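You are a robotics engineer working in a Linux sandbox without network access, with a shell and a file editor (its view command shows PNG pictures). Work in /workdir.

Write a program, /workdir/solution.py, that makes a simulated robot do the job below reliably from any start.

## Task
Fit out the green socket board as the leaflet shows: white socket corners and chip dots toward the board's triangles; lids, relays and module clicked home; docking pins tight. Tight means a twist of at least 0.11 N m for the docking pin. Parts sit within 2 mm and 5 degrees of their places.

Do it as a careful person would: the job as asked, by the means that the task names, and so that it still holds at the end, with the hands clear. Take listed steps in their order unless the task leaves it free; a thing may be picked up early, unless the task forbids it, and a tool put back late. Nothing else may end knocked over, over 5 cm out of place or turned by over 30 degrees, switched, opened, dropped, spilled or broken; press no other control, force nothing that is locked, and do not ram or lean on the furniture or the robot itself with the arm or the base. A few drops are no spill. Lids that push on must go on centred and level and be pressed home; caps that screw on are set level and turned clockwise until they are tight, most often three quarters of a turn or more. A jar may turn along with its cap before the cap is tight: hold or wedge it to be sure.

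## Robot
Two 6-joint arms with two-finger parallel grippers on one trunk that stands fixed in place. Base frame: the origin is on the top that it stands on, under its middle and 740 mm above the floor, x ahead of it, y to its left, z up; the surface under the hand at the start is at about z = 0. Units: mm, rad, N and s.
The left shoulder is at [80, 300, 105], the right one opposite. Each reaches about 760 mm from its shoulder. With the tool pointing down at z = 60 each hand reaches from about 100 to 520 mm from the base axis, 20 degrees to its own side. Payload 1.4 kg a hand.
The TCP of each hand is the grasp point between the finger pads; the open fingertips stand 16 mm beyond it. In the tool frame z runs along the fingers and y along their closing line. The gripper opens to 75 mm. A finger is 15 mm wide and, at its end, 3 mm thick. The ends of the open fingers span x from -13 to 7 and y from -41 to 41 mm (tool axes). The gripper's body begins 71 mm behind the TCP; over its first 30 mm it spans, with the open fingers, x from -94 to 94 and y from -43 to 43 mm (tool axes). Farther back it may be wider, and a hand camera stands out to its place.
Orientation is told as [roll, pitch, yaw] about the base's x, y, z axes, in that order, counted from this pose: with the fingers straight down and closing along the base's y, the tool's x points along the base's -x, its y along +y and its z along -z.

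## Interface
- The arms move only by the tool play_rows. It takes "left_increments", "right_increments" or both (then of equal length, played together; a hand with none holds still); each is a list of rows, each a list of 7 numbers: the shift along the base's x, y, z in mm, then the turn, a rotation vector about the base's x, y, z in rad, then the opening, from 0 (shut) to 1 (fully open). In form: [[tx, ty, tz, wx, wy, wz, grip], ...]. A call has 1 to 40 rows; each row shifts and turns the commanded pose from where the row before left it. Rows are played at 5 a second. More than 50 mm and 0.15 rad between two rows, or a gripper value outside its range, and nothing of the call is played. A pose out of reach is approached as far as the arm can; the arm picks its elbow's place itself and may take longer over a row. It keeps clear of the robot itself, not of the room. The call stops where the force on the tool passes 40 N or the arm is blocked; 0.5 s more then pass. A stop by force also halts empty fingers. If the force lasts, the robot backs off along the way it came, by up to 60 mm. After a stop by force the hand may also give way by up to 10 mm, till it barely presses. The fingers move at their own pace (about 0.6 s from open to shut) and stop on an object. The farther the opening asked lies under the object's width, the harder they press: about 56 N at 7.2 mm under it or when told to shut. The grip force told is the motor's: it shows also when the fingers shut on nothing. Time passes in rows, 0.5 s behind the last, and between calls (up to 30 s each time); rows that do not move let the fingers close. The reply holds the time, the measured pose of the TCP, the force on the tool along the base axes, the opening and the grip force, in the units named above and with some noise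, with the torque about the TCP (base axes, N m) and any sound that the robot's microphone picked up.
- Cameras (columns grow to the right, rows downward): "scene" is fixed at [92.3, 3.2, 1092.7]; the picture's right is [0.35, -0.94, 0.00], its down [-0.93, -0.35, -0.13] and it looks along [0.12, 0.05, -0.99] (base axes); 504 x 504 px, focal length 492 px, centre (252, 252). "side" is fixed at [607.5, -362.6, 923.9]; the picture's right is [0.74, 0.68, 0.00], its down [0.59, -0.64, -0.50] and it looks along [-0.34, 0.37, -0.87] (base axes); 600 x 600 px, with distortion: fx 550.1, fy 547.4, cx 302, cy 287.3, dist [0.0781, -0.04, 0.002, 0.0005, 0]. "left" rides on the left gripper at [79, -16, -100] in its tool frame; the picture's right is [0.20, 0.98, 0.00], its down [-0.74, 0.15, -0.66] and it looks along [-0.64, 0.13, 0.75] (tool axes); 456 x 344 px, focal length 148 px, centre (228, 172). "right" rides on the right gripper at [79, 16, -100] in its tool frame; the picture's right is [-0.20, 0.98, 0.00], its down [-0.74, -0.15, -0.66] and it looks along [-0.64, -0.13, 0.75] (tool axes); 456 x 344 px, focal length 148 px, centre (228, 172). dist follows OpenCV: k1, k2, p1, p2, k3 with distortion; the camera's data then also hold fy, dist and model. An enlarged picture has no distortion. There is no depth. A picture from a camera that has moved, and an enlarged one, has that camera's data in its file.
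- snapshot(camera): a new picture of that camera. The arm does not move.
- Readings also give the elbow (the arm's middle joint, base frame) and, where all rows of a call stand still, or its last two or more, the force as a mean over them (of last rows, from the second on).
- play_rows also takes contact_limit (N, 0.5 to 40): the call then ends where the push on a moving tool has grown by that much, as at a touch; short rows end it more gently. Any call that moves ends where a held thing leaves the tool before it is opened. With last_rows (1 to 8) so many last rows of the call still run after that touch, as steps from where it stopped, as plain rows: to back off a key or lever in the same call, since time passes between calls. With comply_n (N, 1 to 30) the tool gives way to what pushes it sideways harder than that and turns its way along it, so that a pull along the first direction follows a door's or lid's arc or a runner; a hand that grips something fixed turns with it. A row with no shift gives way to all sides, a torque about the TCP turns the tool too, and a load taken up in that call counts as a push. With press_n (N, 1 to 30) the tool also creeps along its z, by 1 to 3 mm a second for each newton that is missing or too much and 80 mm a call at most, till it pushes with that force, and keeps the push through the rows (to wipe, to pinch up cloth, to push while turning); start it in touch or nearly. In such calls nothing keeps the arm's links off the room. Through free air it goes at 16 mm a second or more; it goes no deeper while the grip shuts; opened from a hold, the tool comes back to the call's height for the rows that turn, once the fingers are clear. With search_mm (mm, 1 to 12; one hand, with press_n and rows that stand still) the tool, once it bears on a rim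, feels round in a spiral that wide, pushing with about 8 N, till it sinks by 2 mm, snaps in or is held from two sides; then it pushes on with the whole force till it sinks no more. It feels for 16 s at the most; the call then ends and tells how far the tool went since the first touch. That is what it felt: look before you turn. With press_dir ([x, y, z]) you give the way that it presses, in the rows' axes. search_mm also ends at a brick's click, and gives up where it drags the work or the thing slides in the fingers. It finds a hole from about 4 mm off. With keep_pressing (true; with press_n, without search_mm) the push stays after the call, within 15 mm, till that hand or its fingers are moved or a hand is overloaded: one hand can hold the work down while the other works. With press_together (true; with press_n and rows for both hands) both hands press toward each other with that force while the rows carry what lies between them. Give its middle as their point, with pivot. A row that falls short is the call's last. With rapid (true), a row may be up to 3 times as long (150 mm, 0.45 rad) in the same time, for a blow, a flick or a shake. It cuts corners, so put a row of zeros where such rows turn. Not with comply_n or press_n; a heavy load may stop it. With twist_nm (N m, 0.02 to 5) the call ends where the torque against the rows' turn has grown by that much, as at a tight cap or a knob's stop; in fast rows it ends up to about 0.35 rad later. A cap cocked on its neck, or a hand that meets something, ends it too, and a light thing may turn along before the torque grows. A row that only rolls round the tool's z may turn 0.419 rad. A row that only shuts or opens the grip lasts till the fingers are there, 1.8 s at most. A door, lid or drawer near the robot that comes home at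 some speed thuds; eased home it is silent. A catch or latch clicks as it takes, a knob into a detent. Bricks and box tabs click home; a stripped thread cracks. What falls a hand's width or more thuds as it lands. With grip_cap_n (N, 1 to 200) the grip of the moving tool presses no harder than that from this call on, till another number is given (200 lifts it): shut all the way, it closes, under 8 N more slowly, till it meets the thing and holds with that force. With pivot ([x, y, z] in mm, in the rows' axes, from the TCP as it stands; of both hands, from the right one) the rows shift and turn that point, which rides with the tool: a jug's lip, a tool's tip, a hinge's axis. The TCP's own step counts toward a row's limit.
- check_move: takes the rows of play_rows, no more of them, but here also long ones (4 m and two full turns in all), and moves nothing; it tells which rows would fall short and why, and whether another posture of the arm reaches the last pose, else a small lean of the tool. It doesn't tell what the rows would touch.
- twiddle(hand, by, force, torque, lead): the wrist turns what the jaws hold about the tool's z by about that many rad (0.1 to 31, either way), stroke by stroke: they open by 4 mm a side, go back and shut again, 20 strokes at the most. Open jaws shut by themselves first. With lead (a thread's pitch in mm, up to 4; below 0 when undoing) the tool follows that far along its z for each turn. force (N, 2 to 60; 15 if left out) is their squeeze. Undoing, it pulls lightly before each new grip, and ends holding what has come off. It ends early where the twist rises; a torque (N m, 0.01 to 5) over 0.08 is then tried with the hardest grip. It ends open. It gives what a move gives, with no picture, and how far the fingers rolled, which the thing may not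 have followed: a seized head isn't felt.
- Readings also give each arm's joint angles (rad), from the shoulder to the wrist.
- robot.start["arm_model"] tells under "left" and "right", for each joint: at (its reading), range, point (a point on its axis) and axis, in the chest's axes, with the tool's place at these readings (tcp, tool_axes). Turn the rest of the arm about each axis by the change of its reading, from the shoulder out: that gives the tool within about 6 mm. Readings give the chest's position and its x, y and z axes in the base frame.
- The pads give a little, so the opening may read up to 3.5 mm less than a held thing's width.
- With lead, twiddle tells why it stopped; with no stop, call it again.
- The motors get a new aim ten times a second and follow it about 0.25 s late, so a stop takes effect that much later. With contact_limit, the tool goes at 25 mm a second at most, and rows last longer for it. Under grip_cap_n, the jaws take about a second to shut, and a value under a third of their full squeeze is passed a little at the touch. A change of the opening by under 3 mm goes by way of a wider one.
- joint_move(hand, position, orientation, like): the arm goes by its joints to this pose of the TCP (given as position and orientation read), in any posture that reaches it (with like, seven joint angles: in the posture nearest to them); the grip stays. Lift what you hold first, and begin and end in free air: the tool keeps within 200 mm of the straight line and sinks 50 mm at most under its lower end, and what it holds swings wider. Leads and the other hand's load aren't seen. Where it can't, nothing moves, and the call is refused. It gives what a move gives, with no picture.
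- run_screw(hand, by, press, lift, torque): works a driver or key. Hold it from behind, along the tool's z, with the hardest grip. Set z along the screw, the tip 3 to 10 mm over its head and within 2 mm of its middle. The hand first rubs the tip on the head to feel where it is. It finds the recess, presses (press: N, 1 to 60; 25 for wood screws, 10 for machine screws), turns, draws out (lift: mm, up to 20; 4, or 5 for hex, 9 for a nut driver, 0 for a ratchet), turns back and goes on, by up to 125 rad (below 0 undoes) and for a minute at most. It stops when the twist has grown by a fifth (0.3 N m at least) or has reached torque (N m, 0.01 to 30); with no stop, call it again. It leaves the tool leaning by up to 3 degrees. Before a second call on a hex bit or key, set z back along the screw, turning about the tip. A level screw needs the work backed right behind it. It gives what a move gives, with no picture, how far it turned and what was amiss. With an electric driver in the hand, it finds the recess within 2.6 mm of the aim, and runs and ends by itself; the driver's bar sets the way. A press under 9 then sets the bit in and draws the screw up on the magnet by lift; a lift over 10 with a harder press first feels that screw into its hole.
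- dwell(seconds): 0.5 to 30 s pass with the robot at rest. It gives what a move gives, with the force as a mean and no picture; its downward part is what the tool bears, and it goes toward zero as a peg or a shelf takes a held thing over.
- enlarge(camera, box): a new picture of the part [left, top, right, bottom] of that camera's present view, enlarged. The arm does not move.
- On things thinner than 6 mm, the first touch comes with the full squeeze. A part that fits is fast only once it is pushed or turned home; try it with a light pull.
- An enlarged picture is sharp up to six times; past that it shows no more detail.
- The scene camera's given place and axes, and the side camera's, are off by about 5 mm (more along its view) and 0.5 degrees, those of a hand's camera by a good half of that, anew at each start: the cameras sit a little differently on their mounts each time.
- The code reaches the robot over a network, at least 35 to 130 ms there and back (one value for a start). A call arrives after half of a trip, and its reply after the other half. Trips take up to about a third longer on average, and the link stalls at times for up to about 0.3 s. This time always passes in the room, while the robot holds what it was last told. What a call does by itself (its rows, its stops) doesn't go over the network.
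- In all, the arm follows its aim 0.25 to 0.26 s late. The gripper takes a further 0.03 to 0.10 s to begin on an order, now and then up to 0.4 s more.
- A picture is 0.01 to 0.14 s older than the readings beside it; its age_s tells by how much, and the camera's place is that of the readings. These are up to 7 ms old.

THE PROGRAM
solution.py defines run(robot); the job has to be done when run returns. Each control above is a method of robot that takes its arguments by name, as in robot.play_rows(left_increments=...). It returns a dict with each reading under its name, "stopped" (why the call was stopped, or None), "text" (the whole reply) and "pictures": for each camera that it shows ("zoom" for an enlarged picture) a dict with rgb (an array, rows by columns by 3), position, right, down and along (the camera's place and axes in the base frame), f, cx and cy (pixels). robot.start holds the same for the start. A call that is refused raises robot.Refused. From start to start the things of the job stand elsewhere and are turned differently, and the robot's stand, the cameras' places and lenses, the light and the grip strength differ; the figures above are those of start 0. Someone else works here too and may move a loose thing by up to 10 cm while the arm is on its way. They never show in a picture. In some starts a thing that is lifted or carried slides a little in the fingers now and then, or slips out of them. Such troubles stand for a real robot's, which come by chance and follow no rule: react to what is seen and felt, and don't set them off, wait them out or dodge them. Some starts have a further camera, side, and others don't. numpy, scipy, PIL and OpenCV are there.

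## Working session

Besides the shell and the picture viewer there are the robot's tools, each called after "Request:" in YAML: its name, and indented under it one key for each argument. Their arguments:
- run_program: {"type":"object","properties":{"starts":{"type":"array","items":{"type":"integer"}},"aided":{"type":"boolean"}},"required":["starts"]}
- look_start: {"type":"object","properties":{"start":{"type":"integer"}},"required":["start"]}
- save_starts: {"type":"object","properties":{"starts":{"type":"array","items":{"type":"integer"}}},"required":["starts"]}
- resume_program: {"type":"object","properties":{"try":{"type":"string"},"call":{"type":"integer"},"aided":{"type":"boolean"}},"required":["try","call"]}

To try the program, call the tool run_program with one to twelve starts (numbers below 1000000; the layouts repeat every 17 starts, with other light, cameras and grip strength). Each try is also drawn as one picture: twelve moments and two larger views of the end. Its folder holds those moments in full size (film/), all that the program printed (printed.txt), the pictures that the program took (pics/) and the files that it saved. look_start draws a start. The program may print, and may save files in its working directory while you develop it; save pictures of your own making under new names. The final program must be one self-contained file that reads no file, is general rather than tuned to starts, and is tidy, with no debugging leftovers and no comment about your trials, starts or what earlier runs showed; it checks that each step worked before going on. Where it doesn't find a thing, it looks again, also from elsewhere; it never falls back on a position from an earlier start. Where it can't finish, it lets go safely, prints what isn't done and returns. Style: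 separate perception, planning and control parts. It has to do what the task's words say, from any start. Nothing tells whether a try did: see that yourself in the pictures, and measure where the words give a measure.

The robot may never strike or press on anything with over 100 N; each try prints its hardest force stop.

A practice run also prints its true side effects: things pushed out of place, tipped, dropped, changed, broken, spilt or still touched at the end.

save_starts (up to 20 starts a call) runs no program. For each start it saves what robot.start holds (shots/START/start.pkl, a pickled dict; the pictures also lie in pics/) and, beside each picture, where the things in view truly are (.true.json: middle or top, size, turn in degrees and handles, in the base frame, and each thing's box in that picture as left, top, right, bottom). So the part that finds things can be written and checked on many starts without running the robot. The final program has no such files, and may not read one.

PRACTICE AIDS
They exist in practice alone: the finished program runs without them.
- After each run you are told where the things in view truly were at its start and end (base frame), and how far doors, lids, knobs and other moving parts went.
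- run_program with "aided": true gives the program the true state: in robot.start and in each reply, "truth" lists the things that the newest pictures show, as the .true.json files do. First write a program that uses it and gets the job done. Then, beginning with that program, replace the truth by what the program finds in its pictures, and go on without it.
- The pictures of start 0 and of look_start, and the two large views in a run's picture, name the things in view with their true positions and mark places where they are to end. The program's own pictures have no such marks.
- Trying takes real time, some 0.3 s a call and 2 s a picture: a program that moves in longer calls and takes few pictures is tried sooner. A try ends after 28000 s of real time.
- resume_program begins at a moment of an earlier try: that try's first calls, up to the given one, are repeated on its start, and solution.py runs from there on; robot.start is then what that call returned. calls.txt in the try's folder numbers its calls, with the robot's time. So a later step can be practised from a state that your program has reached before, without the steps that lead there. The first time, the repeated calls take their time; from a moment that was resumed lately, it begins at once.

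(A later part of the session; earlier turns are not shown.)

```bash
cd /workdir && cat src/00_head.py src/10_geometry.py src/20_camera.py src/25_shapes.py src/30_fit.py
```

```text
import itertools
import math
from dataclasses import dataclass, field, replace
from functools import cached_property, lru_cache

import cv2
import numpy as np
from scipy import ndimage
from scipy.optimize import least_squares
from scipy.spatial.transform import Rotation


# ======================================================================
# Geometry: poses are 4 x 4 matrices, lengths are mm, angles are rad
# ======================================================================

EX, EY, EZ = np.eye(3)
DEG = math.pi / 180
TOOL_DOWN = np.diag([-1.0, 1.0, -1.0])


def rotation(vector):
    return cv2.Rodrigues(np.asarray(vector, float))[0]


def rotation_vector(matrix):
    return Rotation.from_matrix(matrix[:3, :3]).as_rotvec()


def pose(position=(0, 0, 0), axes=None):
    result = np.eye(4)
    result[:3, 3] = position
    if axes is not None:
        result[:3, :3] = axes
    return result


def turn(axis, angle):
    return pose(axes=rotation(np.asarray(axis, float) * angle))


def flat_pose(x, y, z, yaw):
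    return pose((x, y, z), rotation(EZ * yaw))


def inverse(frame):
    return pose(-frame[:3, :3].T @ frame[:3, 3], frame[:3, :3].T)


def transform(frame, points):
    return np.asarray(points, float) @ frame[:3, :3].T + frame[:3, 3]


def shifted(frame, offset):
    return pose(frame[:3, 3] + offset, frame[:3, :3])


def yaw_of(frame):
    return math.atan2(frame[1, 0] - frame[0, 1], frame[0, 0] + frame[1, 1])


def unit(vector):
    vector = np.asarray(vector, float)
    return vector / np.maximum(np.linalg.norm(vector, axis=-1, keepdims=True), 1e-12)


def nearest_axis(direction):
    """The axis, with its sign, that is nearest to a direction."""
    number = np.abs(direction).argmax()
    return tuple(int(x) for x in np.eye(3)[number] * np.sign(direction[number]))


def wrap(angle, period=2 * math.pi):
    return (angle + period / 2) % period - period / 2


def difference(start, goal):
    """The shift and the rotation vector, in the common frame, from one pose to another."""
    return goal[:3, 3] - start[:3, 3], rotation_vector(goal[:3, :3] @ start[:3, :3].T)


def gap(start, goal):
    shift, spin = difference(start, goal)
    return np.linalg.norm(shift), np.linalg.norm(spin)


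def between(start, goal, share):
    shift, spin = difference(start, goal)
    return pose(start[:3, 3] + share * shift, rotation(share * spin) @ start[:3, :3])


def twist_pose(twist):
    return pose(twist[:3], rotation(twist[3:]))


def pose_twist(frame):
    return np.concatenate([frame[:3, 3], rotation_vector(frame)])


class Kinematics:
    """One arm: a turning base, three parallel joints, a sideways joint and a roll."""

    MOVING = [0, 1, 3, 4, 5, 6]

    def __init__(self, model, chest):
        self.at = np.array(model["at"])[self.MOVING]
        self.limits = np.array(model["range"])[self.MOVING]
        self.points = transform(chest, np.array(model["point"])[self.MOVING])
        self.axes = unit(np.array(model["axis"])[self.MOVING] @ chest[:3, :3].T)
        self.tool = chest @ pose(model["tcp"], Rotation.from_matrix(np.array(model["tool_axes"]).T).as_matrix())
        self.stand = np.eye(4)
        base, shoulder, elbow, wrist, _, roll = self.points
        self.base = base[:2]
        self.forward = unit(np.cross(self.axes[1], EZ))
        self.centre = roll + self.axes[5] * ((self.points[4] - roll) @ self.axes[5])
        self.centre_in_tool = transform(inverse(self.tool), self.centre)
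        self.shoulder, self.upper, self.fore, self.hand = (
            complex(v @ self.forward, v[2]) for v in
            (shoulder - np.append(self.base, 0), elbow - shoulder, wrist - elbow, self.centre - wrist))

    def chain(self, joints):
        """The tool's pose, and a point on each joint's axis with that axis, at these joint angles."""
        frame, points, axes = self.stand, [], []
        for point, axis, angle in zip(self.points, self.axes, joints - self.at):
            points.append(transform(frame, point))
            axes.append(frame[:3, :3] @ axis)
            spin = rotation(axis * angle)
            frame = frame @ pose(point - spin @ point, spin)
        return frame @ self.tool, np.array(points), np.array(axes)

    def solve(self, tool):
        """The joint angles for a tool pose, with the elbow up; None where the arm is too short."""
        tool = inverse(self.stand) @ tool
        centre = transform(tool, self.centre_in_tool)
        offset = centre[:2] - self.base
        heading = wrap(math.atan2(offset[1], offset[0]) - math.atan2(self.forward[1], self.forward[0]))
        change = rotation(-EZ * heading) @ tool[:3, :3] @ self.tool[:3, :3].T
        frame = np.column_stack([self.forward, self.axes[1], EZ])
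        roll_axis = frame.T @ change @ self.axes[5]
        rest = frame.T @ self.axes[5]
        sign = math.copysign(1, rest[2])
        pitch = math.atan2(sign * roll_axis[0], sign * roll_axis[2]) - math.atan2(sign * rest[0], sign * rest[2])
        side = (math.asin(rest[1]) - math.asin(np.clip(roll_axis[1], -1, 1))) * sign * (self.axes[4] @ self.forward)
        left = rotation(-self.axes[4] * side) @ rotation(-self.axes[1] * pitch) @ change
        across = unit(np.cross(self.axes[5], self.forward))
        roll = math.atan2(np.cross(across, left @ across) @ self.axes[5], across @ left @ across)
        wrist = complex(np.hypot(*offset), centre[2]) - self.hand * np.exp(-1j * pitch) - self.shoulder
        cosine = (abs(wrist) ** 2 + abs(self.upper) ** 2 - abs(self.fore) ** 2) / (2 * abs(wrist) * abs(self.upper))
        if abs(cosine) >= 1:
            return None
        upper = wrist / abs(wrist) * abs(self.upper) * np.exp(1j * math.acos(cosine))
        lift, bend = -np.angle(upper / self.upper), -np.angle((wrist - upper) / self.fore)
        return self.at + np.array([heading * self.axes[0][2], lift, bend - lift, pitch - bend, side, roll])

    def margin(self, tool):
        """How far (rad) the joint nearest to its end stays from it; below zero out of reach."""
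        joints = self.solve(tool)
        if joints is None:
            return -1.0
        room = np.minimum(joints - self.limits[:, 0], self.limits[:, 1] - joints)
        room[2] = min(room[2], (joints[2] - 0.45) / 2)
        return room.min()


# ======================================================================
# Perception: pictures
# ======================================================================

class View:
    """A picture with the camera's model. `frame` is the camera's pose as the robot reads it."""

    def __init__(self, picture):
        self.rgb = np.ascontiguousarray(picture["rgb"], np.uint8)
        self.height, self.width = self.rgb.shape[:2]
        axes = np.column_stack([picture["right"], picture["down"], picture["along"]])
        self.frame = pose(picture["position"], Rotation.from_matrix(axes).as_matrix())
        self.focal = np.array([picture["f"], picture.get("fy", picture["f"])], float)
        self.centre = np.array([picture["cx"], picture["cy"]], float) - 0.5
        self.distortion = np.array(picture["dist"], float) if picture.get("dist") is not None else None

    def project(self, points):
        """Pixels of points that are given in the camera's frame."""
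        points = np.asarray(points, float)
        flat = points[..., :2] / np.maximum(points[..., 2:], 1e-3)
        if self.distortion is not None:
            k1, k2, p1, p2, k3 = self.distortion
            x, y = flat[..., 0], flat[..., 1]
            r2 = np.minimum(x * x + y * y, 1.5)
            gain = 1 + r2 * (k1 + r2 * (k2 + r2 * k3))
            flat = np.stack([x * gain + 2 * p1 * x * y + p2 * (r2 + 2 * x * x),
                             y * gain + 2 * p2 * x * y + p1 * (r2 + 2 * y * y)], -1)
        return flat * self.focal + self.centre

    def rays(self, pixels):
        """Directions, in the camera's frame, of the pixels of an undistorted picture."""
        flat = (np.asarray(pixels, float) - self.centre) / self.focal
        return np.concatenate([flat, np.ones_like(flat[..., :1])], -1)

    def contains(self, pixels, border=0):
        return ((pixels[..., 0] >= border) & (pixels[..., 0] <= self.width - 1 - border)
                & (pixels[..., 1] >= border) & (pixels[..., 1] <= self.height - 1 - border))

    @cached_property
    def smooth(self):
        """The colours, lightly blurred, on a scale that gives dark things more contrast."""
        return cv2.GaussianBlur(np.sqrt(self.rgb.astype(np.float32) + 12) * 20, (0, 0), 0.6)

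    @cached_property
    def faint(self):
        """The slope at which an edge starts to stand out of the picture's grain."""
        slope = np.linalg.norm(self.smooth[:, 2:] - self.smooth[:, :-2], axis=2) / 2
        return 1.5 + 1.5 * float(np.percentile(slope, 35))

    @cached_property
    def _fields(self):
        small = cv2.resize(self.smooth, None, fx=0.5, fy=0.5, interpolation=cv2.INTER_AREA)
        across, down = (cv2.Sobel(small, cv2.CV_32F, *order) / 8 for order in ((1, 0), (0, 1)))
        whole = (across * across + down * down).sum(2)
        signed, either = [None] * 16, []
        for sector in range(8):
            slope = across * math.cos(sector * math.pi / 8) + down * math.sin(sector * math.pi / 8)
            power = (slope * slope).sum(2)
            strength = (power / (whole + 1e-3)) ** 4 * power / (power + 4 * self.faint ** 2)
            rising = slope.sum(2) > 0
            signed[sector], signed[sector + 8] = strength * rising, strength * ~rising
            either.append(strength)
        return np.array([cv2.GaussianBlur(layer, (0, 0), 0.8) for layer in signed + either])

    def edge_fields(self, border):
        """Half-size maps of edge strength by direction: 16 that rise in brightness, then 8 of either sign."""
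        return np.pad(self._fields, ((0, 0), (border, border + 1), (border, border + 1)), constant_values=0.05)


# ======================================================================
# Perception: shapes made of convex solids, and the edges that they show
# ======================================================================

def rectangle(width, depth, x=0.0, y=0.0, radius=0.0):
    """Corners of a rectangle, anticlockwise; `radius` rounds them."""
    angles = np.linspace(0, math.pi / 2, 5) if radius else [0]
    return np.array([(x + sx * (width / 2 - radius) + radius * math.cos(a + k * math.pi / 2),
                      y + sy * (depth / 2 - radius) + radius * math.sin(a + k * math.pi / 2))
                     for k, (sx, sy) in enumerate([(1, 1), (-1, 1), (-1, -1), (1, -1)]) for a in angles])


def circle(diameter, x=0.0, y=0.0, count=24):
    angles = np.arange(count) * 2 * math.pi / count
    radius = diameter / (1 + math.cos(math.pi / count))
    return np.column_stack([x + radius * np.cos(angles), y + radius * np.sin(angles)])


def at_height(outline, z):
    return np.column_stack([outline, np.full(len(outline), float(z))])


class Solid:
    """A convex body, skinned over rings of equally many corners."""

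    def __init__(self, paint, *rings):
        self.paint = paint
        rings = np.array(rings, float)
        levels, count = rings.shape[:2]
        self.corners = rings.reshape(-1, 3)
        index = np.arange(levels * count).reshape(levels, count)
        self.faces = [list(index[0]), list(index[-1])] + [
            [index[a, k], index[a, (k + 1) % count], index[a + 1, (k + 1) % count], index[a + 1, k]]
            for a in range(levels - 1) for k in range(count)]
        middle, planes, sides = self.corners.mean(0), [], {}
        for number, face in enumerate(self.faces):
            points = self.corners[face]
            normal = unit(np.cross(points, np.roll(points, -1, 0)).sum(0))
            normal *= np.sign(normal @ (points.mean(0) - middle))
            planes.append(np.append(normal, -(self.corners @ normal).max()))
            for pair in zip(face, face[1:] + face[:1]):
                sides.setdefault(tuple(sorted(pair)), []).append(number)
        self.planes = np.array(planes)
        self.sides = np.array([[*pair, *faces] for pair, faces in sides.items()])

    def depth(self, points):
        """How far the points lie inside; below zero outside."""
        return -(points @ self.planes[:, :3].T + self.planes[:, 3]).max(-1)

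    def blocks(self, eye, points, grow):
        """Which points the solid, grown by `grow`, hides from the eye."""
        start = self.planes[:, :3] @ eye + self.planes[:, 3] - grow
        slope = (points - eye) @ self.planes[:, :3].T
        with np.errstate(divide="ignore", invalid="ignore"):
            crossing = -start / slope
        enter = np.where(slope < 0, crossing, 0).max(1)
        leave = np.where(slope > 0, crossing, 1).min(1)
        return enter < np.minimum(leave, 1)


def prism(paint, outline, bottom, top):
    return Solid(paint, at_height(outline, bottom), at_height(outline, top))


def block(paint, width, depth, bottom, top, x=0.0, y=0.0, radius=0.0, bevel=0.0):
    outline = rectangle(width, depth, x, y, radius)
    if not bevel:
        return prism(paint, outline, bottom, top)
    inner = rectangle(width - 2 * bevel, depth - 2 * bevel, x, y, radius and max(radius - bevel, 0.1))
    return Solid(paint, at_height(inner, bottom), at_height(outline, bottom + bevel),
                 at_height(outline, top - bevel), at_height(inner, top))


def lathe(paint, profile, x=0.0, y=0.0):
    return Solid(paint, *[at_height(circle(diameter, x, y), z) for diameter, z in profile])


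@dataclass
class Mark:
    """An outline printed on or cut into a face; `tone` is 1 where it is lighter inside, -1 where darker."""
    corners: np.ndarray
    tone: int
    normal: tuple = (0, 0, 1)


def mark(outline, z, tone):
    return Mark(at_height(outline, z), tone)


class Shape:
    """Solids and marks, with sample points along all edges that can show in a picture."""

    def __init__(self, solids, marks=(), spacing=1.0):
        self.solids = list(solids)
        self.corners = np.concatenate([solid.corners for solid in self.solids])
        lines = [(solid.corners[i], solid.corners[j], solid.planes[a, :3], solid.planes[b, :3], np.zeros(3), number,
                  a < 2 or solid.planes[a, :3] @ solid.planes[b, :3] < math.cos(50 * DEG))
                 for number, solid in enumerate(self.solids) for i, j, a, b in solid.sides]
        for item in marks:
            normal, middle = np.array(item.normal, float), item.corners.mean(0)
            for start, end in zip(item.corners, np.roll(item.corners, -1, 0)):
                inward = unit(np.cross(normal, end - start))
                light = inward * np.sign(inward @ (middle - start)) * item.tone
                lines.append((start, end, normal, normal, light, -1, True))
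        self.lines = [np.array(column) for column in zip(*lines)]
        start, end, first, second, light, owner, sharp = self.lines
        length = np.linalg.norm(end - start, axis=1)
        count = np.maximum(1, np.round(length / spacing)).astype(int)
        line = np.repeat(np.arange(len(count)), count)
        share = np.concatenate([(np.arange(n) + 0.5) / n for n in count])
        points = start[line] + share[:, None] * (end - start)[line]
        keep = self._exposed(points, first[line], second[line], owner[line]) & (length[line] > 1e-6)
        self.line, self.share, self.points = line[keep], share[keep], points[keep]
        self.first, self.second, self.light, self.owner, self.sharp = (
            column[self.line] for column in (first, second, light, owner, sharp))
        self.tangents = unit(end - start)[self.line]
        self.lengths = (length / count)[self.line]

    def _exposed(self, points, first, second, owner):
        """Leave out edges that are buried, or where two solids of one paint join flush."""
        paints = np.array([solid.paint for solid in self.solids])
        beyond = [points + 0.05 * unit(first - second * (first * second).sum(1, keepdims=True)) - 0.02 * second,
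                  points + 0.05 * unit(second - first * (first * second).sum(1, keepdims=True)) - 0.02 * first]
        outside = points + 0.04 * unit(first + second)
        buried, flush = np.zeros(len(points), bool), np.zeros(len(points), bool)
        covered = np.zeros((2, len(points)), bool)
        for number, solid in enumerate(self.solids):
            near = np.flatnonzero((solid.depth(points) > -0.1) & (owner != number) & (owner >= 0))
            inside = np.array([solid.depth(p[near]) > 0 for p in beyond])
            covered[:, near] |= inside
            buried[near] |= solid.depth(outside[near]) > 0
            flush[near] |= inside.any(0) & (paints[owner[near]] == solid.paint)
        return ~(covered.all(0) | (flush & ~buried))

    def hides(self, eye, points, grow=-0.03):
        hidden = np.zeros(len(points), bool)
        for solid in self.solids:
            hidden |= solid.blocks(eye, points, grow)
        return hidden

    def visible(self, eye):
        """Indices of the edge samples that show from an eye, given in the shape's frame."""
        sight = unit(eye - self.points)
        first, second = (sight * self.first).sum(1), (sight * self.second).sum(1)
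        outline = first * second < 0
        index = np.flatnonzero(outline | (self.sharp & (first > 0.05) & (second > 0.05)))
        return index[~self.hides(eye, self.points[index])]


# ======================================================================
# Perception: fitting a shape's edges to pictures
# ======================================================================

def spread(shift, spin, axes=np.eye(3)):
    """Covariance of a small motion, from its deviations along and about the given axes."""
    result = np.zeros((6, 6))
    result[:3, :3] = axes @ np.diag(np.broadcast_to(shift, 3) ** 2.0) @ axes.T
    result[3:, 3:] = axes @ np.diag(np.broadcast_to(spin, 3) ** 2.0) @ axes.T
    return result


def nudged(frame, twist):
    """The pose shifted, and turned about its own origin, along the axes that it is given in."""
    return pose(frame[:3, 3] + twist[:3], rotation(twist[3:]) @ frame[:3, :3])


@dataclass
class Fit:
    pose: np.ndarray
    covariance: np.ndarray
    support: float      # share of the expected edge length that the pictures confirm
    length: float       # expected edge length, in pixels


class Outline:
    """The edges that a shape at some pose should show in one view."""

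    def __init__(self, view, camera, shape, place, screens):
        self.view, self.camera = view, camera
        index = shape.visible(transform(inverse(place), camera[:3, 3]))
        points = transform(place, shape.points[index])
        local = transform(inverse(camera), points)
        keep = view.contains(view.project(local), 3) & (local[:, 2] > 10)
        for other, frame, grow in screens:
            back = inverse(frame)
            keep[keep] = ~other.hides(transform(back, camera[:3, 3]), transform(back, points[keep]), grow)
        self.index = index = index[keep]
        self.points, self.tangents, self.light = shape.points[index], shape.tangents[index], shape.light[index]
        self.lengths = shape.lengths[index]
        self.update(place)

    def update(self, place):
        local = inverse(self.camera) @ place
        points = transform(local, self.points)
        self.pixels = self.view.project(points)
        along = (self.view.project(points + 0.1 * self.tangents @ local[:3, :3].T) - self.pixels) * 10
        self.weights = np.minimum(np.linalg.norm(along, axis=1) * self.lengths, 8.0)
        self.normals = unit(along)[:, ::-1] * [1, -1]
        light = self.view.project(points + 0.1 * self.light @ local[:3, :3].T) - self.pixels
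        self.tone = np.sign((light * self.normals).sum(1)) * self.light.any(1)
        scaled = self.normals * self.view.focal / points[:, 2:]
        push = np.column_stack([scaled, -(scaled * points[:, :2]).sum(1) / points[:, 2]]) @ self.camera[:3, :3].T
        self.jacobian = np.column_stack([push, np.cross(self.points @ place[:3, :3].T, push)])

    def profiles(self, reach):
        """Edge strength, from 0 to 1, at whole pixels across each sample; it counts at its peaks alone."""
        steps = np.arange(-reach - 2, reach + 3)
        line = self.pixels[:, None] + steps[None, :, None] * self.normals[:, None]
        along = self.normals[:, None, ::-1] * [1, -1]
        colour = sum(cv2.remap(self.view.smooth, (line + k * along).astype(np.float32), None, cv2.INTER_LINEAR,
                               borderMode=cv2.BORDER_REPLICATE) for k in (-1.2, 0, 1.2)) / 3
        slope = (colour[:, 2:] - colour[:, :-2]) / 2
        size = np.sqrt((slope * slope).sum(2))
        size = np.where(slope.sum(2) * self.tone[:, None] < 0, 0, size)
        before, here, after = size[:, :-2], size[:, 1:-1], size[:, 2:]
        peak = (here > before) & (here >= after)
        where = steps[2:-2] + np.where(peak, 0.5 * (before - after) / np.minimum(before - 2 * here + after, -1e-6), 0)
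        strength = here * here / (here * here + self.view.faint ** 2)
        return np.where(peak, strength * (0.6 + 0.4 * here / (here + 4 * self.view.faint)), 0), where


def fit_shape(shape, guess, covariance, sights, screens=(), start=None, widths=(4, 2.5, 1.5, 1.0)):
    """Refine a pose from edges. `sights` pairs views with their cameras' poses; `screens` may hide edges."""
    place = guess if start is None else start
    prior = np.linalg.inv(covariance)
    information, support, length = prior, 0.0, 0.0
    for width in widths:
        outlines = [Outline(view, camera, shape, place, screens) for view, camera in sights]
        outlines = [outline for outline in outlines if len(outline.index) > 8]
        if not outlines:
            return Fit(guess, covariance, 0.0, 0.0)
        strength, where = (np.concatenate(a) for a in zip(*[o.profiles(int(3 * width)) for o in outlines]))
        jacobian = np.concatenate([outline.jacobian for outline in outlines])
        weights = np.concatenate([outline.weights for outline in outlines])
        length = weights.sum()
        trust = weights / (0.3 * width * width * max(15.0, math.sqrt(length)))
        offset, step = np.concatenate(difference(guess, place)), np.zeros(6)
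        for _ in range(6):
            miss = where - (jacobian @ step)[:, None]
            match = strength * np.exp(-0.5 * (miss / width) ** 2)
            best = match.argmax(1)[:, None]
            match, miss = (np.take_along_axis(a, best, 1)[:, 0] for a in (match, miss))
            weighted = jacobian * (trust * match)[:, None]
            information = prior + weighted.T @ jacobian
            step += np.linalg.solve(information, weighted.T @ miss - prior @ (offset + step))
        place, support = nudged(place, step), (match @ weights) / length
    return Fit(place, np.linalg.inv(information), support, length)


def slide_shape(shape, place, view, camera, reach, screens=(), count=1):
    """Poses, best first, to which the shape can be slid across the picture by up to `reach` mm to meet edges."""
    outline = Outline(view, camera, shape, place, screens)
    if len(outline.index) < 9:
        return []
    middle = transform(inverse(camera), transform(place, outline.points.mean(0)))
    pixel = middle[2] / view.focal[0]
    radius = int(min(reach / pixel, 160) / 2) + 1
    fields = view.edge_fields(radius)
    angle = np.arctan2(outline.normals[:, 1], outline.normals[:, 0]) + (outline.tone < 0) * math.pi
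    sector = np.round(angle / (math.pi / 8)).astype(int)
    layer = np.where(outline.tone == 0, 16 + sector % 8, sector % 16)
    column, row = np.round((outline.pixels - 0.5) / 2).astype(int).T
    total = np.zeros((2 * radius + 1,) * 2, np.float32)
    stride = max(1, len(layer) // 500)
    for k, v, u, weight in zip(layer[::stride], row[::stride], column[::stride], outline.weights[::stride]):
        total += weight * fields[k, v:v + 2 * radius + 1, u:u + 2 * radius + 1]
    total /= outline.weights[::stride].sum()
    peaks = np.argwhere(total == ndimage.maximum_filter(total, 5))
    peaks = peaks[np.argsort(-total[tuple(peaks.T)])[:count]]
    return [(float(total[v, u]), shifted(place, camera[:3, :2] @ [u - radius, v - radius] * 2 * pixel)) for v, u in peaks]


def search_shape(shape, guess, covariance, view, camera, reach, screens=(), yaws=(0,), tries=2):
    """The best fit within `reach` mm of a guess, tried at these turns about the vertical."""
    starts = [found for yaw in yaws for found in
              slide_shape(shape, nudged(guess, np.array([0, 0, 0, 0, 0, yaw])), view, camera, reach, screens, tries)]
    starts.sort(key=lambda found: -found[0])
    fits = [fit_shape(shape, guess, covariance, [(view, camera)], screens, place, (6, 4, 2.5, 1.5, 1.0)) for _, place in starts[:tries]]
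    return max(fits, key=lambda fit: fit.support, default=Fit(guess, covariance, 0.0, 0.0))
```

```bash
cd /workdir && cat src/35_models.py src/38_bench.py src/40_arm_model.py src/45_table.py src/50_closeups.py
```

```text
# ======================================================================
# The things of the job. A part's frame lies under its middle, with z up as it is mounted.
# The board's frame lies on the table under its middle, with y toward the row of relays.
# ======================================================================

CORNERS = [(1, 1), (-1, 1), (-1, -1), (1, -1)]
SIDES = [(1, 0), (0, 1), (-1, 0), (0, -1)]
PCB_TOP, BUSH_TOP, BASE_TOP, SLOT_TOP, TRAY_TOP, PEDESTAL_TOP = 17.2, 23.8, 26.1, 27.0, 10.8, 21.0
SITES = [(-42, -22), (42, -22)]
BUSHES = [(-103, -22), (103, -22)]
RELAY_BASES = [(-68, 48), (-35, 48), (35, 48), (68, 48)]
MODULE_SLOT = (0, 48)
PEDESTALS = [(-36, -60), (36, -60)]


def board_shape():
    solids = [block("steel", 231.2, 150.2, 0, 14, radius=8.3), block("green", 180, 150, 14, PCB_TOP),
              block("black", 27.7, 11.6, PCB_TOP, SLOT_TOP, *MODULE_SLOT)]
    marks = [mark(rectangle(18.8, 2.1, *MODULE_SLOT), SLOT_TOP, -1)]
    for x, y in SITES:
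        triangle = np.array([(-37.3, -26.9), (-26.9, -37.3), (-26.9, -26.9)]) + (x, y)
        marks += [mark(rectangle(50.8, 50.8, x, y), PCB_TOP, 1), mark(rectangle(49.1, 49.1, x, y), PCB_TOP, -1),
                  mark(triangle, PCB_TOP, 1)]
        marks += [mark(circle(1.8, x + 3.6 * k, -65.1 - 1.25 * (-1) ** (k + 9), 8), PCB_TOP, 1) for k in range(-9, 10)]
        solids += [lathe("steel", [(3.8, PCB_TOP), (3.8, 23.1), (2.3, 24.1)], x + k, y - k) for k in (-18.5, 18.5)]
    for x, y in RELAY_BASES:
        solids.append(block("white", 24, 20, PCB_TOP, BASE_TOP, x, y))
        marks += [mark(rectangle(3.85, 1.85, x + 5.5 * a, y + 4 * b), BASE_TOP, -1) for a, b in CORNERS]
    for x, y in BUSHES:
        solids.append(lathe("brass", [(20, 14), (20, BUSH_TOP)], x, y))
        marks.append(mark(circle(8, x, y), BUSH_TOP, 0))
    solids += [lathe("steel", [(5.2, PCB_TOP), (5.2, 18.8)], x, y) for x in (-85, 85) for y in (-69, 0, 69)]
    return Shape(solids, marks, 1.5)


def tray_shape():
    marks = [mark(rectangle(16.2, 11.4, x, 68), TRAY_TOP, -1) for x in (-57, -19, 19, 57)]
    marks += [mark(rectangle(19.2, 2.4, 0, 4), TRAY_TOP, -1)] + [mark(circle(5.2, x, 4), TRAY_TOP, -1) for x in (-50, 50)]
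    return Shape([block("cream", 152, 190, 0, TRAY_TOP, radius=6.5, bevel=0.5)], marks, 2.0)


def socket_posts(bevel):
    return [block("white" if (a, b) == (-1, -1) else "brown", *size, 11, 16.5, a * x, b * y, bevel=bevel)
            for a, b in CORNERS for size, x, y in (((12.7, 7.75), 17.55, 20.025), ((7.75, 12.7), 20.025, 17.55))]


def socket_shape():
    return Shape([block("brown", 48, 48, 0, 12, radius=2, bevel=0.4), *socket_posts(0.4)], [mark(rectangle(31, 31), 12, -1)])


def chip_shape():
    return Shape([block("green", 30.1, 30.1, 0, 1.2), block("black", 29.8, 29.8, 0.2, 4, bevel=0.4)],
                 [mark(circle(6.85, -10, -10), 4, 1)])


def lid_legs():
    return [block("black", 2.2 if a else 17.8, 2.2 if b else 17.8, 0, 10, 26.1 * a, 26.1 * b) for a, b in SIDES]


def lid_shape():
    screws = [mark(circle(4.4, 21.15 * a, 21.15 * b, 12), 18.3, 0) for a, b in CORNERS]
    return Shape([block("blue", 54.8, 54.8, 10, 18, radius=4.7, bevel=0.5), *lid_legs()],
                 [mark(rectangle(27, 27), 18, 0), *screws])


def sink_shape():
    row = np.linspace(-14.385, 14.385, 6)
    return Shape([block("steel", 25.7, 25.7, 0, 9.3), block("steel", 32, 32, 9.3, 12.8),
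                  *[block("steel", 3.23, 3.23, 12.8, 26.6, x, y) for x in row for y in row]])


def pin_shape():
    return Shape([lathe("steel", [(5, 0), (5, 8.4)]), lathe("steel", [(19.9, 8.4), (19.9, 24.2)]),
                  lathe("steel", [(10, 24.2), (10, 43), (8.85, 47), (3.05, 52)])])


def relay_shape(paint):
    blades = [block("steel", 2.9, 1, 0, 7.3, 5.5 * a, 4 * b) for a, b in CORNERS]
    return Shape([block(paint, 21.4, 15.5, 7.3, 31, radius=1.2, bevel=0.4), *blades])


def module_shape():
    return Shape([block("red", 25.2, 11.5, 8.3, 30, radius=2, bevel=0.4), block("brass", 18, 1.2, 0, 8.3)])


def octagon(diameter, bottom, top, x=0.0, y=0.0):
    return prism("", circle(diameter * 1.04, x, y, 8), bottom, top)


def box(width, depth, bottom, top, x=0.0, y=0.0):
    return block("", width, depth, bottom, top, x, y)


@dataclass(frozen=True)
class Faces:
    """Two opposite faces that the fingers can hold: the axis across them, their distance and their extent."""
    axis: int
    width: float
    length: float
    bottom: float
    top: float


@dataclass(eq=False)
class Kind:
    name: str
    shape: Shape            # what it looks like
    hull: list              # what it takes up
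    faces: list             # where it can be held
    turns: int              # in how many turns about its z it is the same
    floor: float            # how low the fingers may reach on it when it is mounted
    plug: float             # how deep it sinks into its seat
    sides: list = field(default_factory=list)   # axes that can point up when it lies over

    @cached_property
    def points(self):
        return np.concatenate([surface_points(solid, 8) for solid in self.hull])

    @cached_property
    def screen(self):
        return Shape(self.hull, spacing=20)

    @cached_property
    def middle(self):
        return np.array([0, 0, self.points[:, 2].max() / 2])

    @cached_property
    def radius(self):
        return np.linalg.norm(self.shape.corners - self.middle, axis=1).max()

    def resting(self, up):
        """The part's pose with this axis of its own up, over a frame on the table under its middle."""
        tip = np.eye(3) if up[2] > 0.5 else rotation(EX * math.pi if up[2] < -0.5 else np.cross(up, EZ) * math.pi / 2)
        return pose(-tip @ self.middle - EZ * ((self.shape.corners - self.middle) @ tip[2]).min(), tip)


def surface_points(solid, spacing):
    """Points on a solid's corners and along its edges."""
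    points = [solid.corners]
    for start, end in solid.corners[solid.sides[:, :2]]:
        points.append(np.linspace(start, end, int(np.linalg.norm(end - start) / spacing) + 2)[1:-1])
    return np.concatenate(points)


def square_faces(width, bottom, top, length=None):
    return [Faces(axis, width, length or width, bottom, top) for axis in (0, 1)]


def relay_kind(paint):
    return Kind(f"{paint} relay", relay_shape(paint), [box(22, 16, 7.3, 31), box(14, 9, 0, 7.3)],
                [Faces(1, 16, 22, 7.3, 31), Faces(0, 22, 16, 7.3, 31)], 2, 11.0, 7.3, [EX, EY, -EZ])


PIN = Kind("docking pin", pin_shape(), [octagon(5, 0, 8.4), octagon(20, 8.4, 24.2), octagon(10, 24.2, 52)],
           [Faces(1, 20, 6, 8.4, 24.2), Faces(1, 10, 4, 30, 44)], 24, 11.0, 8.4, [EX])
SOCKET = Kind("socket", socket_shape(),
              [box(48, 48, 0, 9)] + [box(12.8, 12.8, 9, 16.5, 17.6 * a, 17.6 * b) for a, b in CORNERS],
              square_faces(48, 0, 12), 1, 2.5, 7.0)
CHIP = Kind("chip", chip_shape(), [box(31, 31, 0, 4)], square_faces(31, 0, 4), 1, -0.7, 4.5)
LID = Kind("lid", lid_shape(), [box(55, 55, 10, 18), box(54.4, 18, 0, 10), box(18, 54.4, 0, 10)],
           square_faces(55, 10, 18, 44), 4, 6.0, 10.0)
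SINK = Kind("heat sink", sink_shape(), [box(26, 26, 0, 9.3), box(32, 32, 9.3, 27)],
            square_faces(32, 9.3, 27), 4, 11.0, 8.5)
ORANGE_RELAY, BLACK_RELAY = relay_kind("orange"), relay_kind("black")
MODULE = Kind("module", module_shape(), [box(26, 12, 8.3, 30), box(18, 2, 0, 8.3)],
              [Faces(1, 12, 26, 8.3, 30), Faces(0, 26, 12, 8.3, 30)], 2, 12.0, 8.3, [EY, EX, -EZ])
KINDS = [PIN, SOCKET, CHIP, LID, SINK, ORANGE_RELAY, BLACK_RELAY, MODULE]

BOARD_SHAPE, TRAY_SHAPE = board_shape(), tray_shape()
BOARD_HULL = [box(232, 152, 0, PCB_TOP), box(28, 12, PCB_TOP, SLOT_TOP, *MODULE_SLOT),
              *[box(24, 20, PCB_TOP, BASE_TOP, x, y) for x, y in RELAY_BASES],
              *[octagon(20, 14, BUSH_TOP, x, y) for x, y in BUSHES]]
TRAY_HULL = [box(152, 190, 0, TRAY_TOP), *[box(22, 22, TRAY_TOP, PEDESTAL_TOP - 3, x, y) for x, y in PEDESTALS]]


@lru_cache(maxsize=None)
def finger_shape(opening):
    """The fingers as the hand's camera sees them, in the tool's frame."""
    levels = [(13.7, -3.3, 5.35, 0, 3.0), (-3.4, -20, 5.7, 0.05, 5.6), (-19.6, -34.2, 6.4, 1.1, 9.1), (-41.6, -58.6, 5.1, 3.4, 20.1)]
    return Shape(finger_solids(opening, levels), spacing=1.5)


def finger_solids(opening, levels):
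    """Both fingers, from levels of z, back x, front x, and the inner and outer face's distance from the pad."""
    solids = []
    for sign in (-1, 1):
        rings = [[(x, sign * (opening / 2 + y), z) for x, y in ((back, inner), (front, inner), (front, outer), (back, outer))]
                 for z, back, front, inner, outer in levels]
        solids += [Solid("black", lower, upper) for lower, upper in zip(rings, rings[1:])]
    return solids


# ======================================================================
# What is known about the bench
# ======================================================================

@dataclass(eq=False)
class Part:
    kind: Kind
    pose: np.ndarray
    doubt: float = 3.0      # how far it may be from that pose
    mounted: bool = False

    @property
    def middle(self):
        return transform(self.pose, self.kind.middle)

    @property
    def upright(self):
        return self.pose[2, 2] > 0.9


@dataclass(eq=False)
class Seat:
    name: str
    kind: Kind
    place: np.ndarray       # the mounted part's pose in the board's frame
    clicks: bool = False
    under: "Seat" = None    # the seat that has to be filled first
    part: Part = None


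def leaflet_steps():
    """The seats, step by step as on the leaflet."""
    def stack(kind, z, under=(None, None), clicks=False):
        return [Seat(f"{kind.name} on site {number + 1}", kind, pose((*SITES[number], PCB_TOP + z)), clicks, under[number])
                for number in range(2)]

    def relays(kind, numbers):
        return [Seat(f"{kind.name} in K{k}", kind, pose((*RELAY_BASES[k - 1], BASE_TOP - kind.plug)), True) for k in numbers]

    pins = [Seat(f"{side} docking pin", PIN, pose((*bush, BUSH_TOP - PIN.plug))) for side, bush in zip(("left", "right"), BUSHES)]
    sockets = stack(SOCKET, 0)
    chips = stack(CHIP, 12, sockets)
    lids = stack(LID, 6.5, chips, True)
    module = Seat("module in the ID slot", MODULE, pose((*MODULE_SLOT, SLOT_TOP - MODULE.plug)), True)
    return [pins, sockets, chips, lids, stack(SINK, 16, lids), relays(ORANGE_RELAY, (1, 3)), relays(BLACK_RELAY, (2, 4)), [module]]


@dataclass
class Bench:
    board: np.ndarray = None
    tray: np.ndarray = None
    parts: list = field(default_factory=list)       # on the table or on the board, not in a hand
    fixtures: list = field(default_factory=list)    # bodies that stay where they are
    strangers: list = field(default_factory=list)   # bodies over things that are no part of the job

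    def bodies(self, without=()):
        bodies = self.fixtures + self.strangers + [(solid, self.board, 0.0) for solid in BOARD_HULL]
        if self.tray is not None:
            bodies += [(solid, self.tray, 0.5) for solid in TRAY_HULL]
        return bodies + [(solid, part.pose, part.doubt) for part in self.parts if part not in without for solid in part.kind.hull]

    def screens(self, without=()):
        """The parts, as screens for fits."""
        return [(part.kind.screen, part.pose, 0.5) for part in self.parts if part not in without]


def robot_bodies(bases):
    """The robot's own stand: the middle column, and each arm's foot."""
    bodies = [(octagon(105, 0, 130), np.eye(4), 4.0), (octagon(60, 0, 1200), np.eye(4), 4.0)]
    for base in bases:
        bodies += [(box(74, 204, 0, 16), pose([*base, 0]), 2.0), (octagon(80, 0, 140), pose([*base, 0]), 4.0)]
    return bodies


def leaflet_body(start, end):
    """A sheet that leans back from a line on the table, which runs from right to left."""
    half = np.linalg.norm(end - start) / 2
    rings = [at_height(rectangle(300 - lean, 2 * half, 150 + lean / 2), z) for lean, z in ((0, 0), (145, 265))]
    along = end - start
    return Solid("", *rings), flat_pose(*(start + end) / 2, 0, math.atan2(-along[0], along[1])), 3.0


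# ======================================================================
# Perception: where a hand and its camera truly are
# ======================================================================

PAD = np.array([0.0, 0.0, 8.0])


def tool_reading(readings, side):
    axes = Rotation.from_euler("xyz", readings[f"{side}_orientation"]).as_matrix() @ TOOL_DOWN
    return pose(readings[f"{side}_position"], axes)


class ArmModel:
    """An arm as its motors read it (`nominal`) and as it truly stands (`actual`), with its camera's mount."""

    DOUBT = np.array([2.5 * DEG] * 6 + [3.0] * 3 + [0.3 * DEG] * 3 + [8.0, 8.0, 3.0] + [0.6 * DEG] * 2)

    def __init__(self, start, side):
        chest = pose(start["chest position"], Rotation.from_matrix(np.array(start["chest axes"]).T).as_matrix())
        self.side = side
        self.nominal, self.actual = (Kinematics(start["arm_model"][side], chest) for _ in range(2))
        self.base = self.nominal.base
        self.wide = View(start["pictures"][side])
        self.given_mount = inverse(self.nominal.tool) @ self.wide.frame
        self.board_sights = []
        self.finger_sight = None
        self.set_errors(np.zeros(len(self.DOUBT)))

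    def set_errors(self, errors):
        """Six joint offsets, the camera's shift and turn on its mount, and the shift and tilt of the arm's foot."""
        self.errors = errors
        self.actual.at = self.nominal.at - errors[:6]
        self.mount = nudged(self.given_mount, errors[6:12])
        foot = pose([*self.base, 0])
        self.actual.stand = nudged(foot, np.append(errors[12:], 0)) @ inverse(foot)

    def calibrate(self):
        """Set the errors so that all sightings agree with where the fingers and the board are."""
        def residuals(errors):
            self.set_errors(errors)
            terms = [errors / self.DOUBT]
            if self.finger_sight is not None:
                terms.append((transform(inverse(self.mount), PAD) - self.finger_sight) / 0.4)
            for joints, seen, place in self.board_sights:
                shift, spin = difference(self.actual.chain(joints)[0] @ self.mount @ seen, place)
                terms += [shift / 0.5, spin / (0.1 * DEG)]
            return np.concatenate(terms)

        self.set_errors(least_squares(residuals, self.errors, x_scale=self.DOUBT, loss="soft_l1", f_scale=2.5, ftol=1e-5).x)


# ======================================================================
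# Perception: the table as seen from above
# ======================================================================

TABLE_LOW, TABLE_HIGH = np.array([-20.0, -600.0]), np.array([700.0, 600.0])


def table_points(z, pixel):
    """A grid of points over the table, as rows along x and columns along y."""
    x, y = np.meshgrid(*[np.arange(low, high, pixel) for low, high in zip(TABLE_LOW, TABLE_HIGH)], indexing="ij")
    return np.dstack([x, y, np.full_like(x, z)])


def from_above(view, camera, z, pixel):
    """The picture laid onto a level plane over the table; black where it shows nothing."""
    pixels = view.project(transform(inverse(camera), table_points(z, pixel)))
    return cv2.remap(view.rgb, pixels.astype(np.float32), None, cv2.INTER_LINEAR)


def find_board(view, camera):
    """The board's fit in a picture from high above, or None."""
    red, green, blue = cv2.split(from_above(view, camera, PCB_TOP, 2.0).astype(np.float32))
    mask = ((green > 1.2 * red + 5) & (green > 1.05 * blue + 3)).astype(np.uint8)
    count, labels, stats, _ = cv2.connectedComponentsWithStats(cv2.morphologyEx(mask, cv2.MORPH_CLOSE, np.ones((5, 5))))
    fits = []
    for label in 1 + np.argsort(-stats[1:, cv2.CC_STAT_AREA])[:2]:
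        corners = cv2.boxPoints(cv2.minAreaRect(np.argwhere(labels == label).astype(np.float32))) * 2.0 + TABLE_LOW
        along = max(np.diff(corners[:3], axis=0), key=np.linalg.norm)
        for flip in (0, math.pi):
            guess = flat_pose(*corners.mean(0), 0, math.atan2(along[1], along[0]) + flip)
            fits.append(search_shape(BOARD_SHAPE, guess, spread([10, 10, 8], [0.6 * DEG, 0.6 * DEG, 4 * DEG]), view, camera, 15))
    best = max(fits, key=lambda fit: fit.support, default=None)
    return best if best is not None and best.support > 0.35 else None


# ======================================================================
# Perception: close-ups from a hand's camera
# ======================================================================

def fit_resting(kind, place, view, camera, screens, reach):
    """A part that rests within `reach` mm of a pose."""
    doubt = spread([reach / 2, reach / 2, 1.0], [0.4 * DEG, 0.4 * DEG, 5 * DEG])
    return search_shape(kind.shape, place, doubt, view, camera, reach, screens, np.array([-5, 0, 5]) * DEG, 3)


def squared(kind, hold):
    """A part's pose in the tool's frame as shut fingers leave it: centred between them and flat against them."""
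    closing = hold[1, :3]
    if kind is PIN:
        axis = unit(closing * [1, 1, 0])
    else:
        axis = np.array(nearest_axis(closing), float)
    axes = rotation(np.cross(hold[:3, :3] @ axis, EY)) @ hold[:3, :3]
    return pose(transform(hold, kind.middle) * [1, 0, 1] - axes @ kind.middle, axes)


def fit_held(kind, hold, tool, view, camera, screens, reach):
    """A part between the fingers, within `reach` mm of this pose in the tool's frame."""
    guess = tool @ squared(kind, hold)
    doubt = spread([2.0, 0.5, 2.0], [1 * DEG, 4 * DEG, 1 * DEG], tool[:3, :3])
    if not reach:
        return fit_shape(kind.shape, guess, doubt, [(view, camera)], screens, tool @ hold)
    return search_shape(kind.shape, guess, doubt, view, camera, reach, screens)


def fit_board(board, view, camera, screens, reach):
    """The board, within `reach` mm of a pose, in a picture that shows a piece of it."""
    doubt = spread([2.0, 2.0, 1.0], [0.3 * DEG, 0.3 * DEG, 1 * DEG])
    if not reach:
        return fit_shape(BOARD_SHAPE, board, doubt, [(view, camera)], screens)
    return search_shape(BOARD_SHAPE, board, doubt, view, camera, reach, screens)
```

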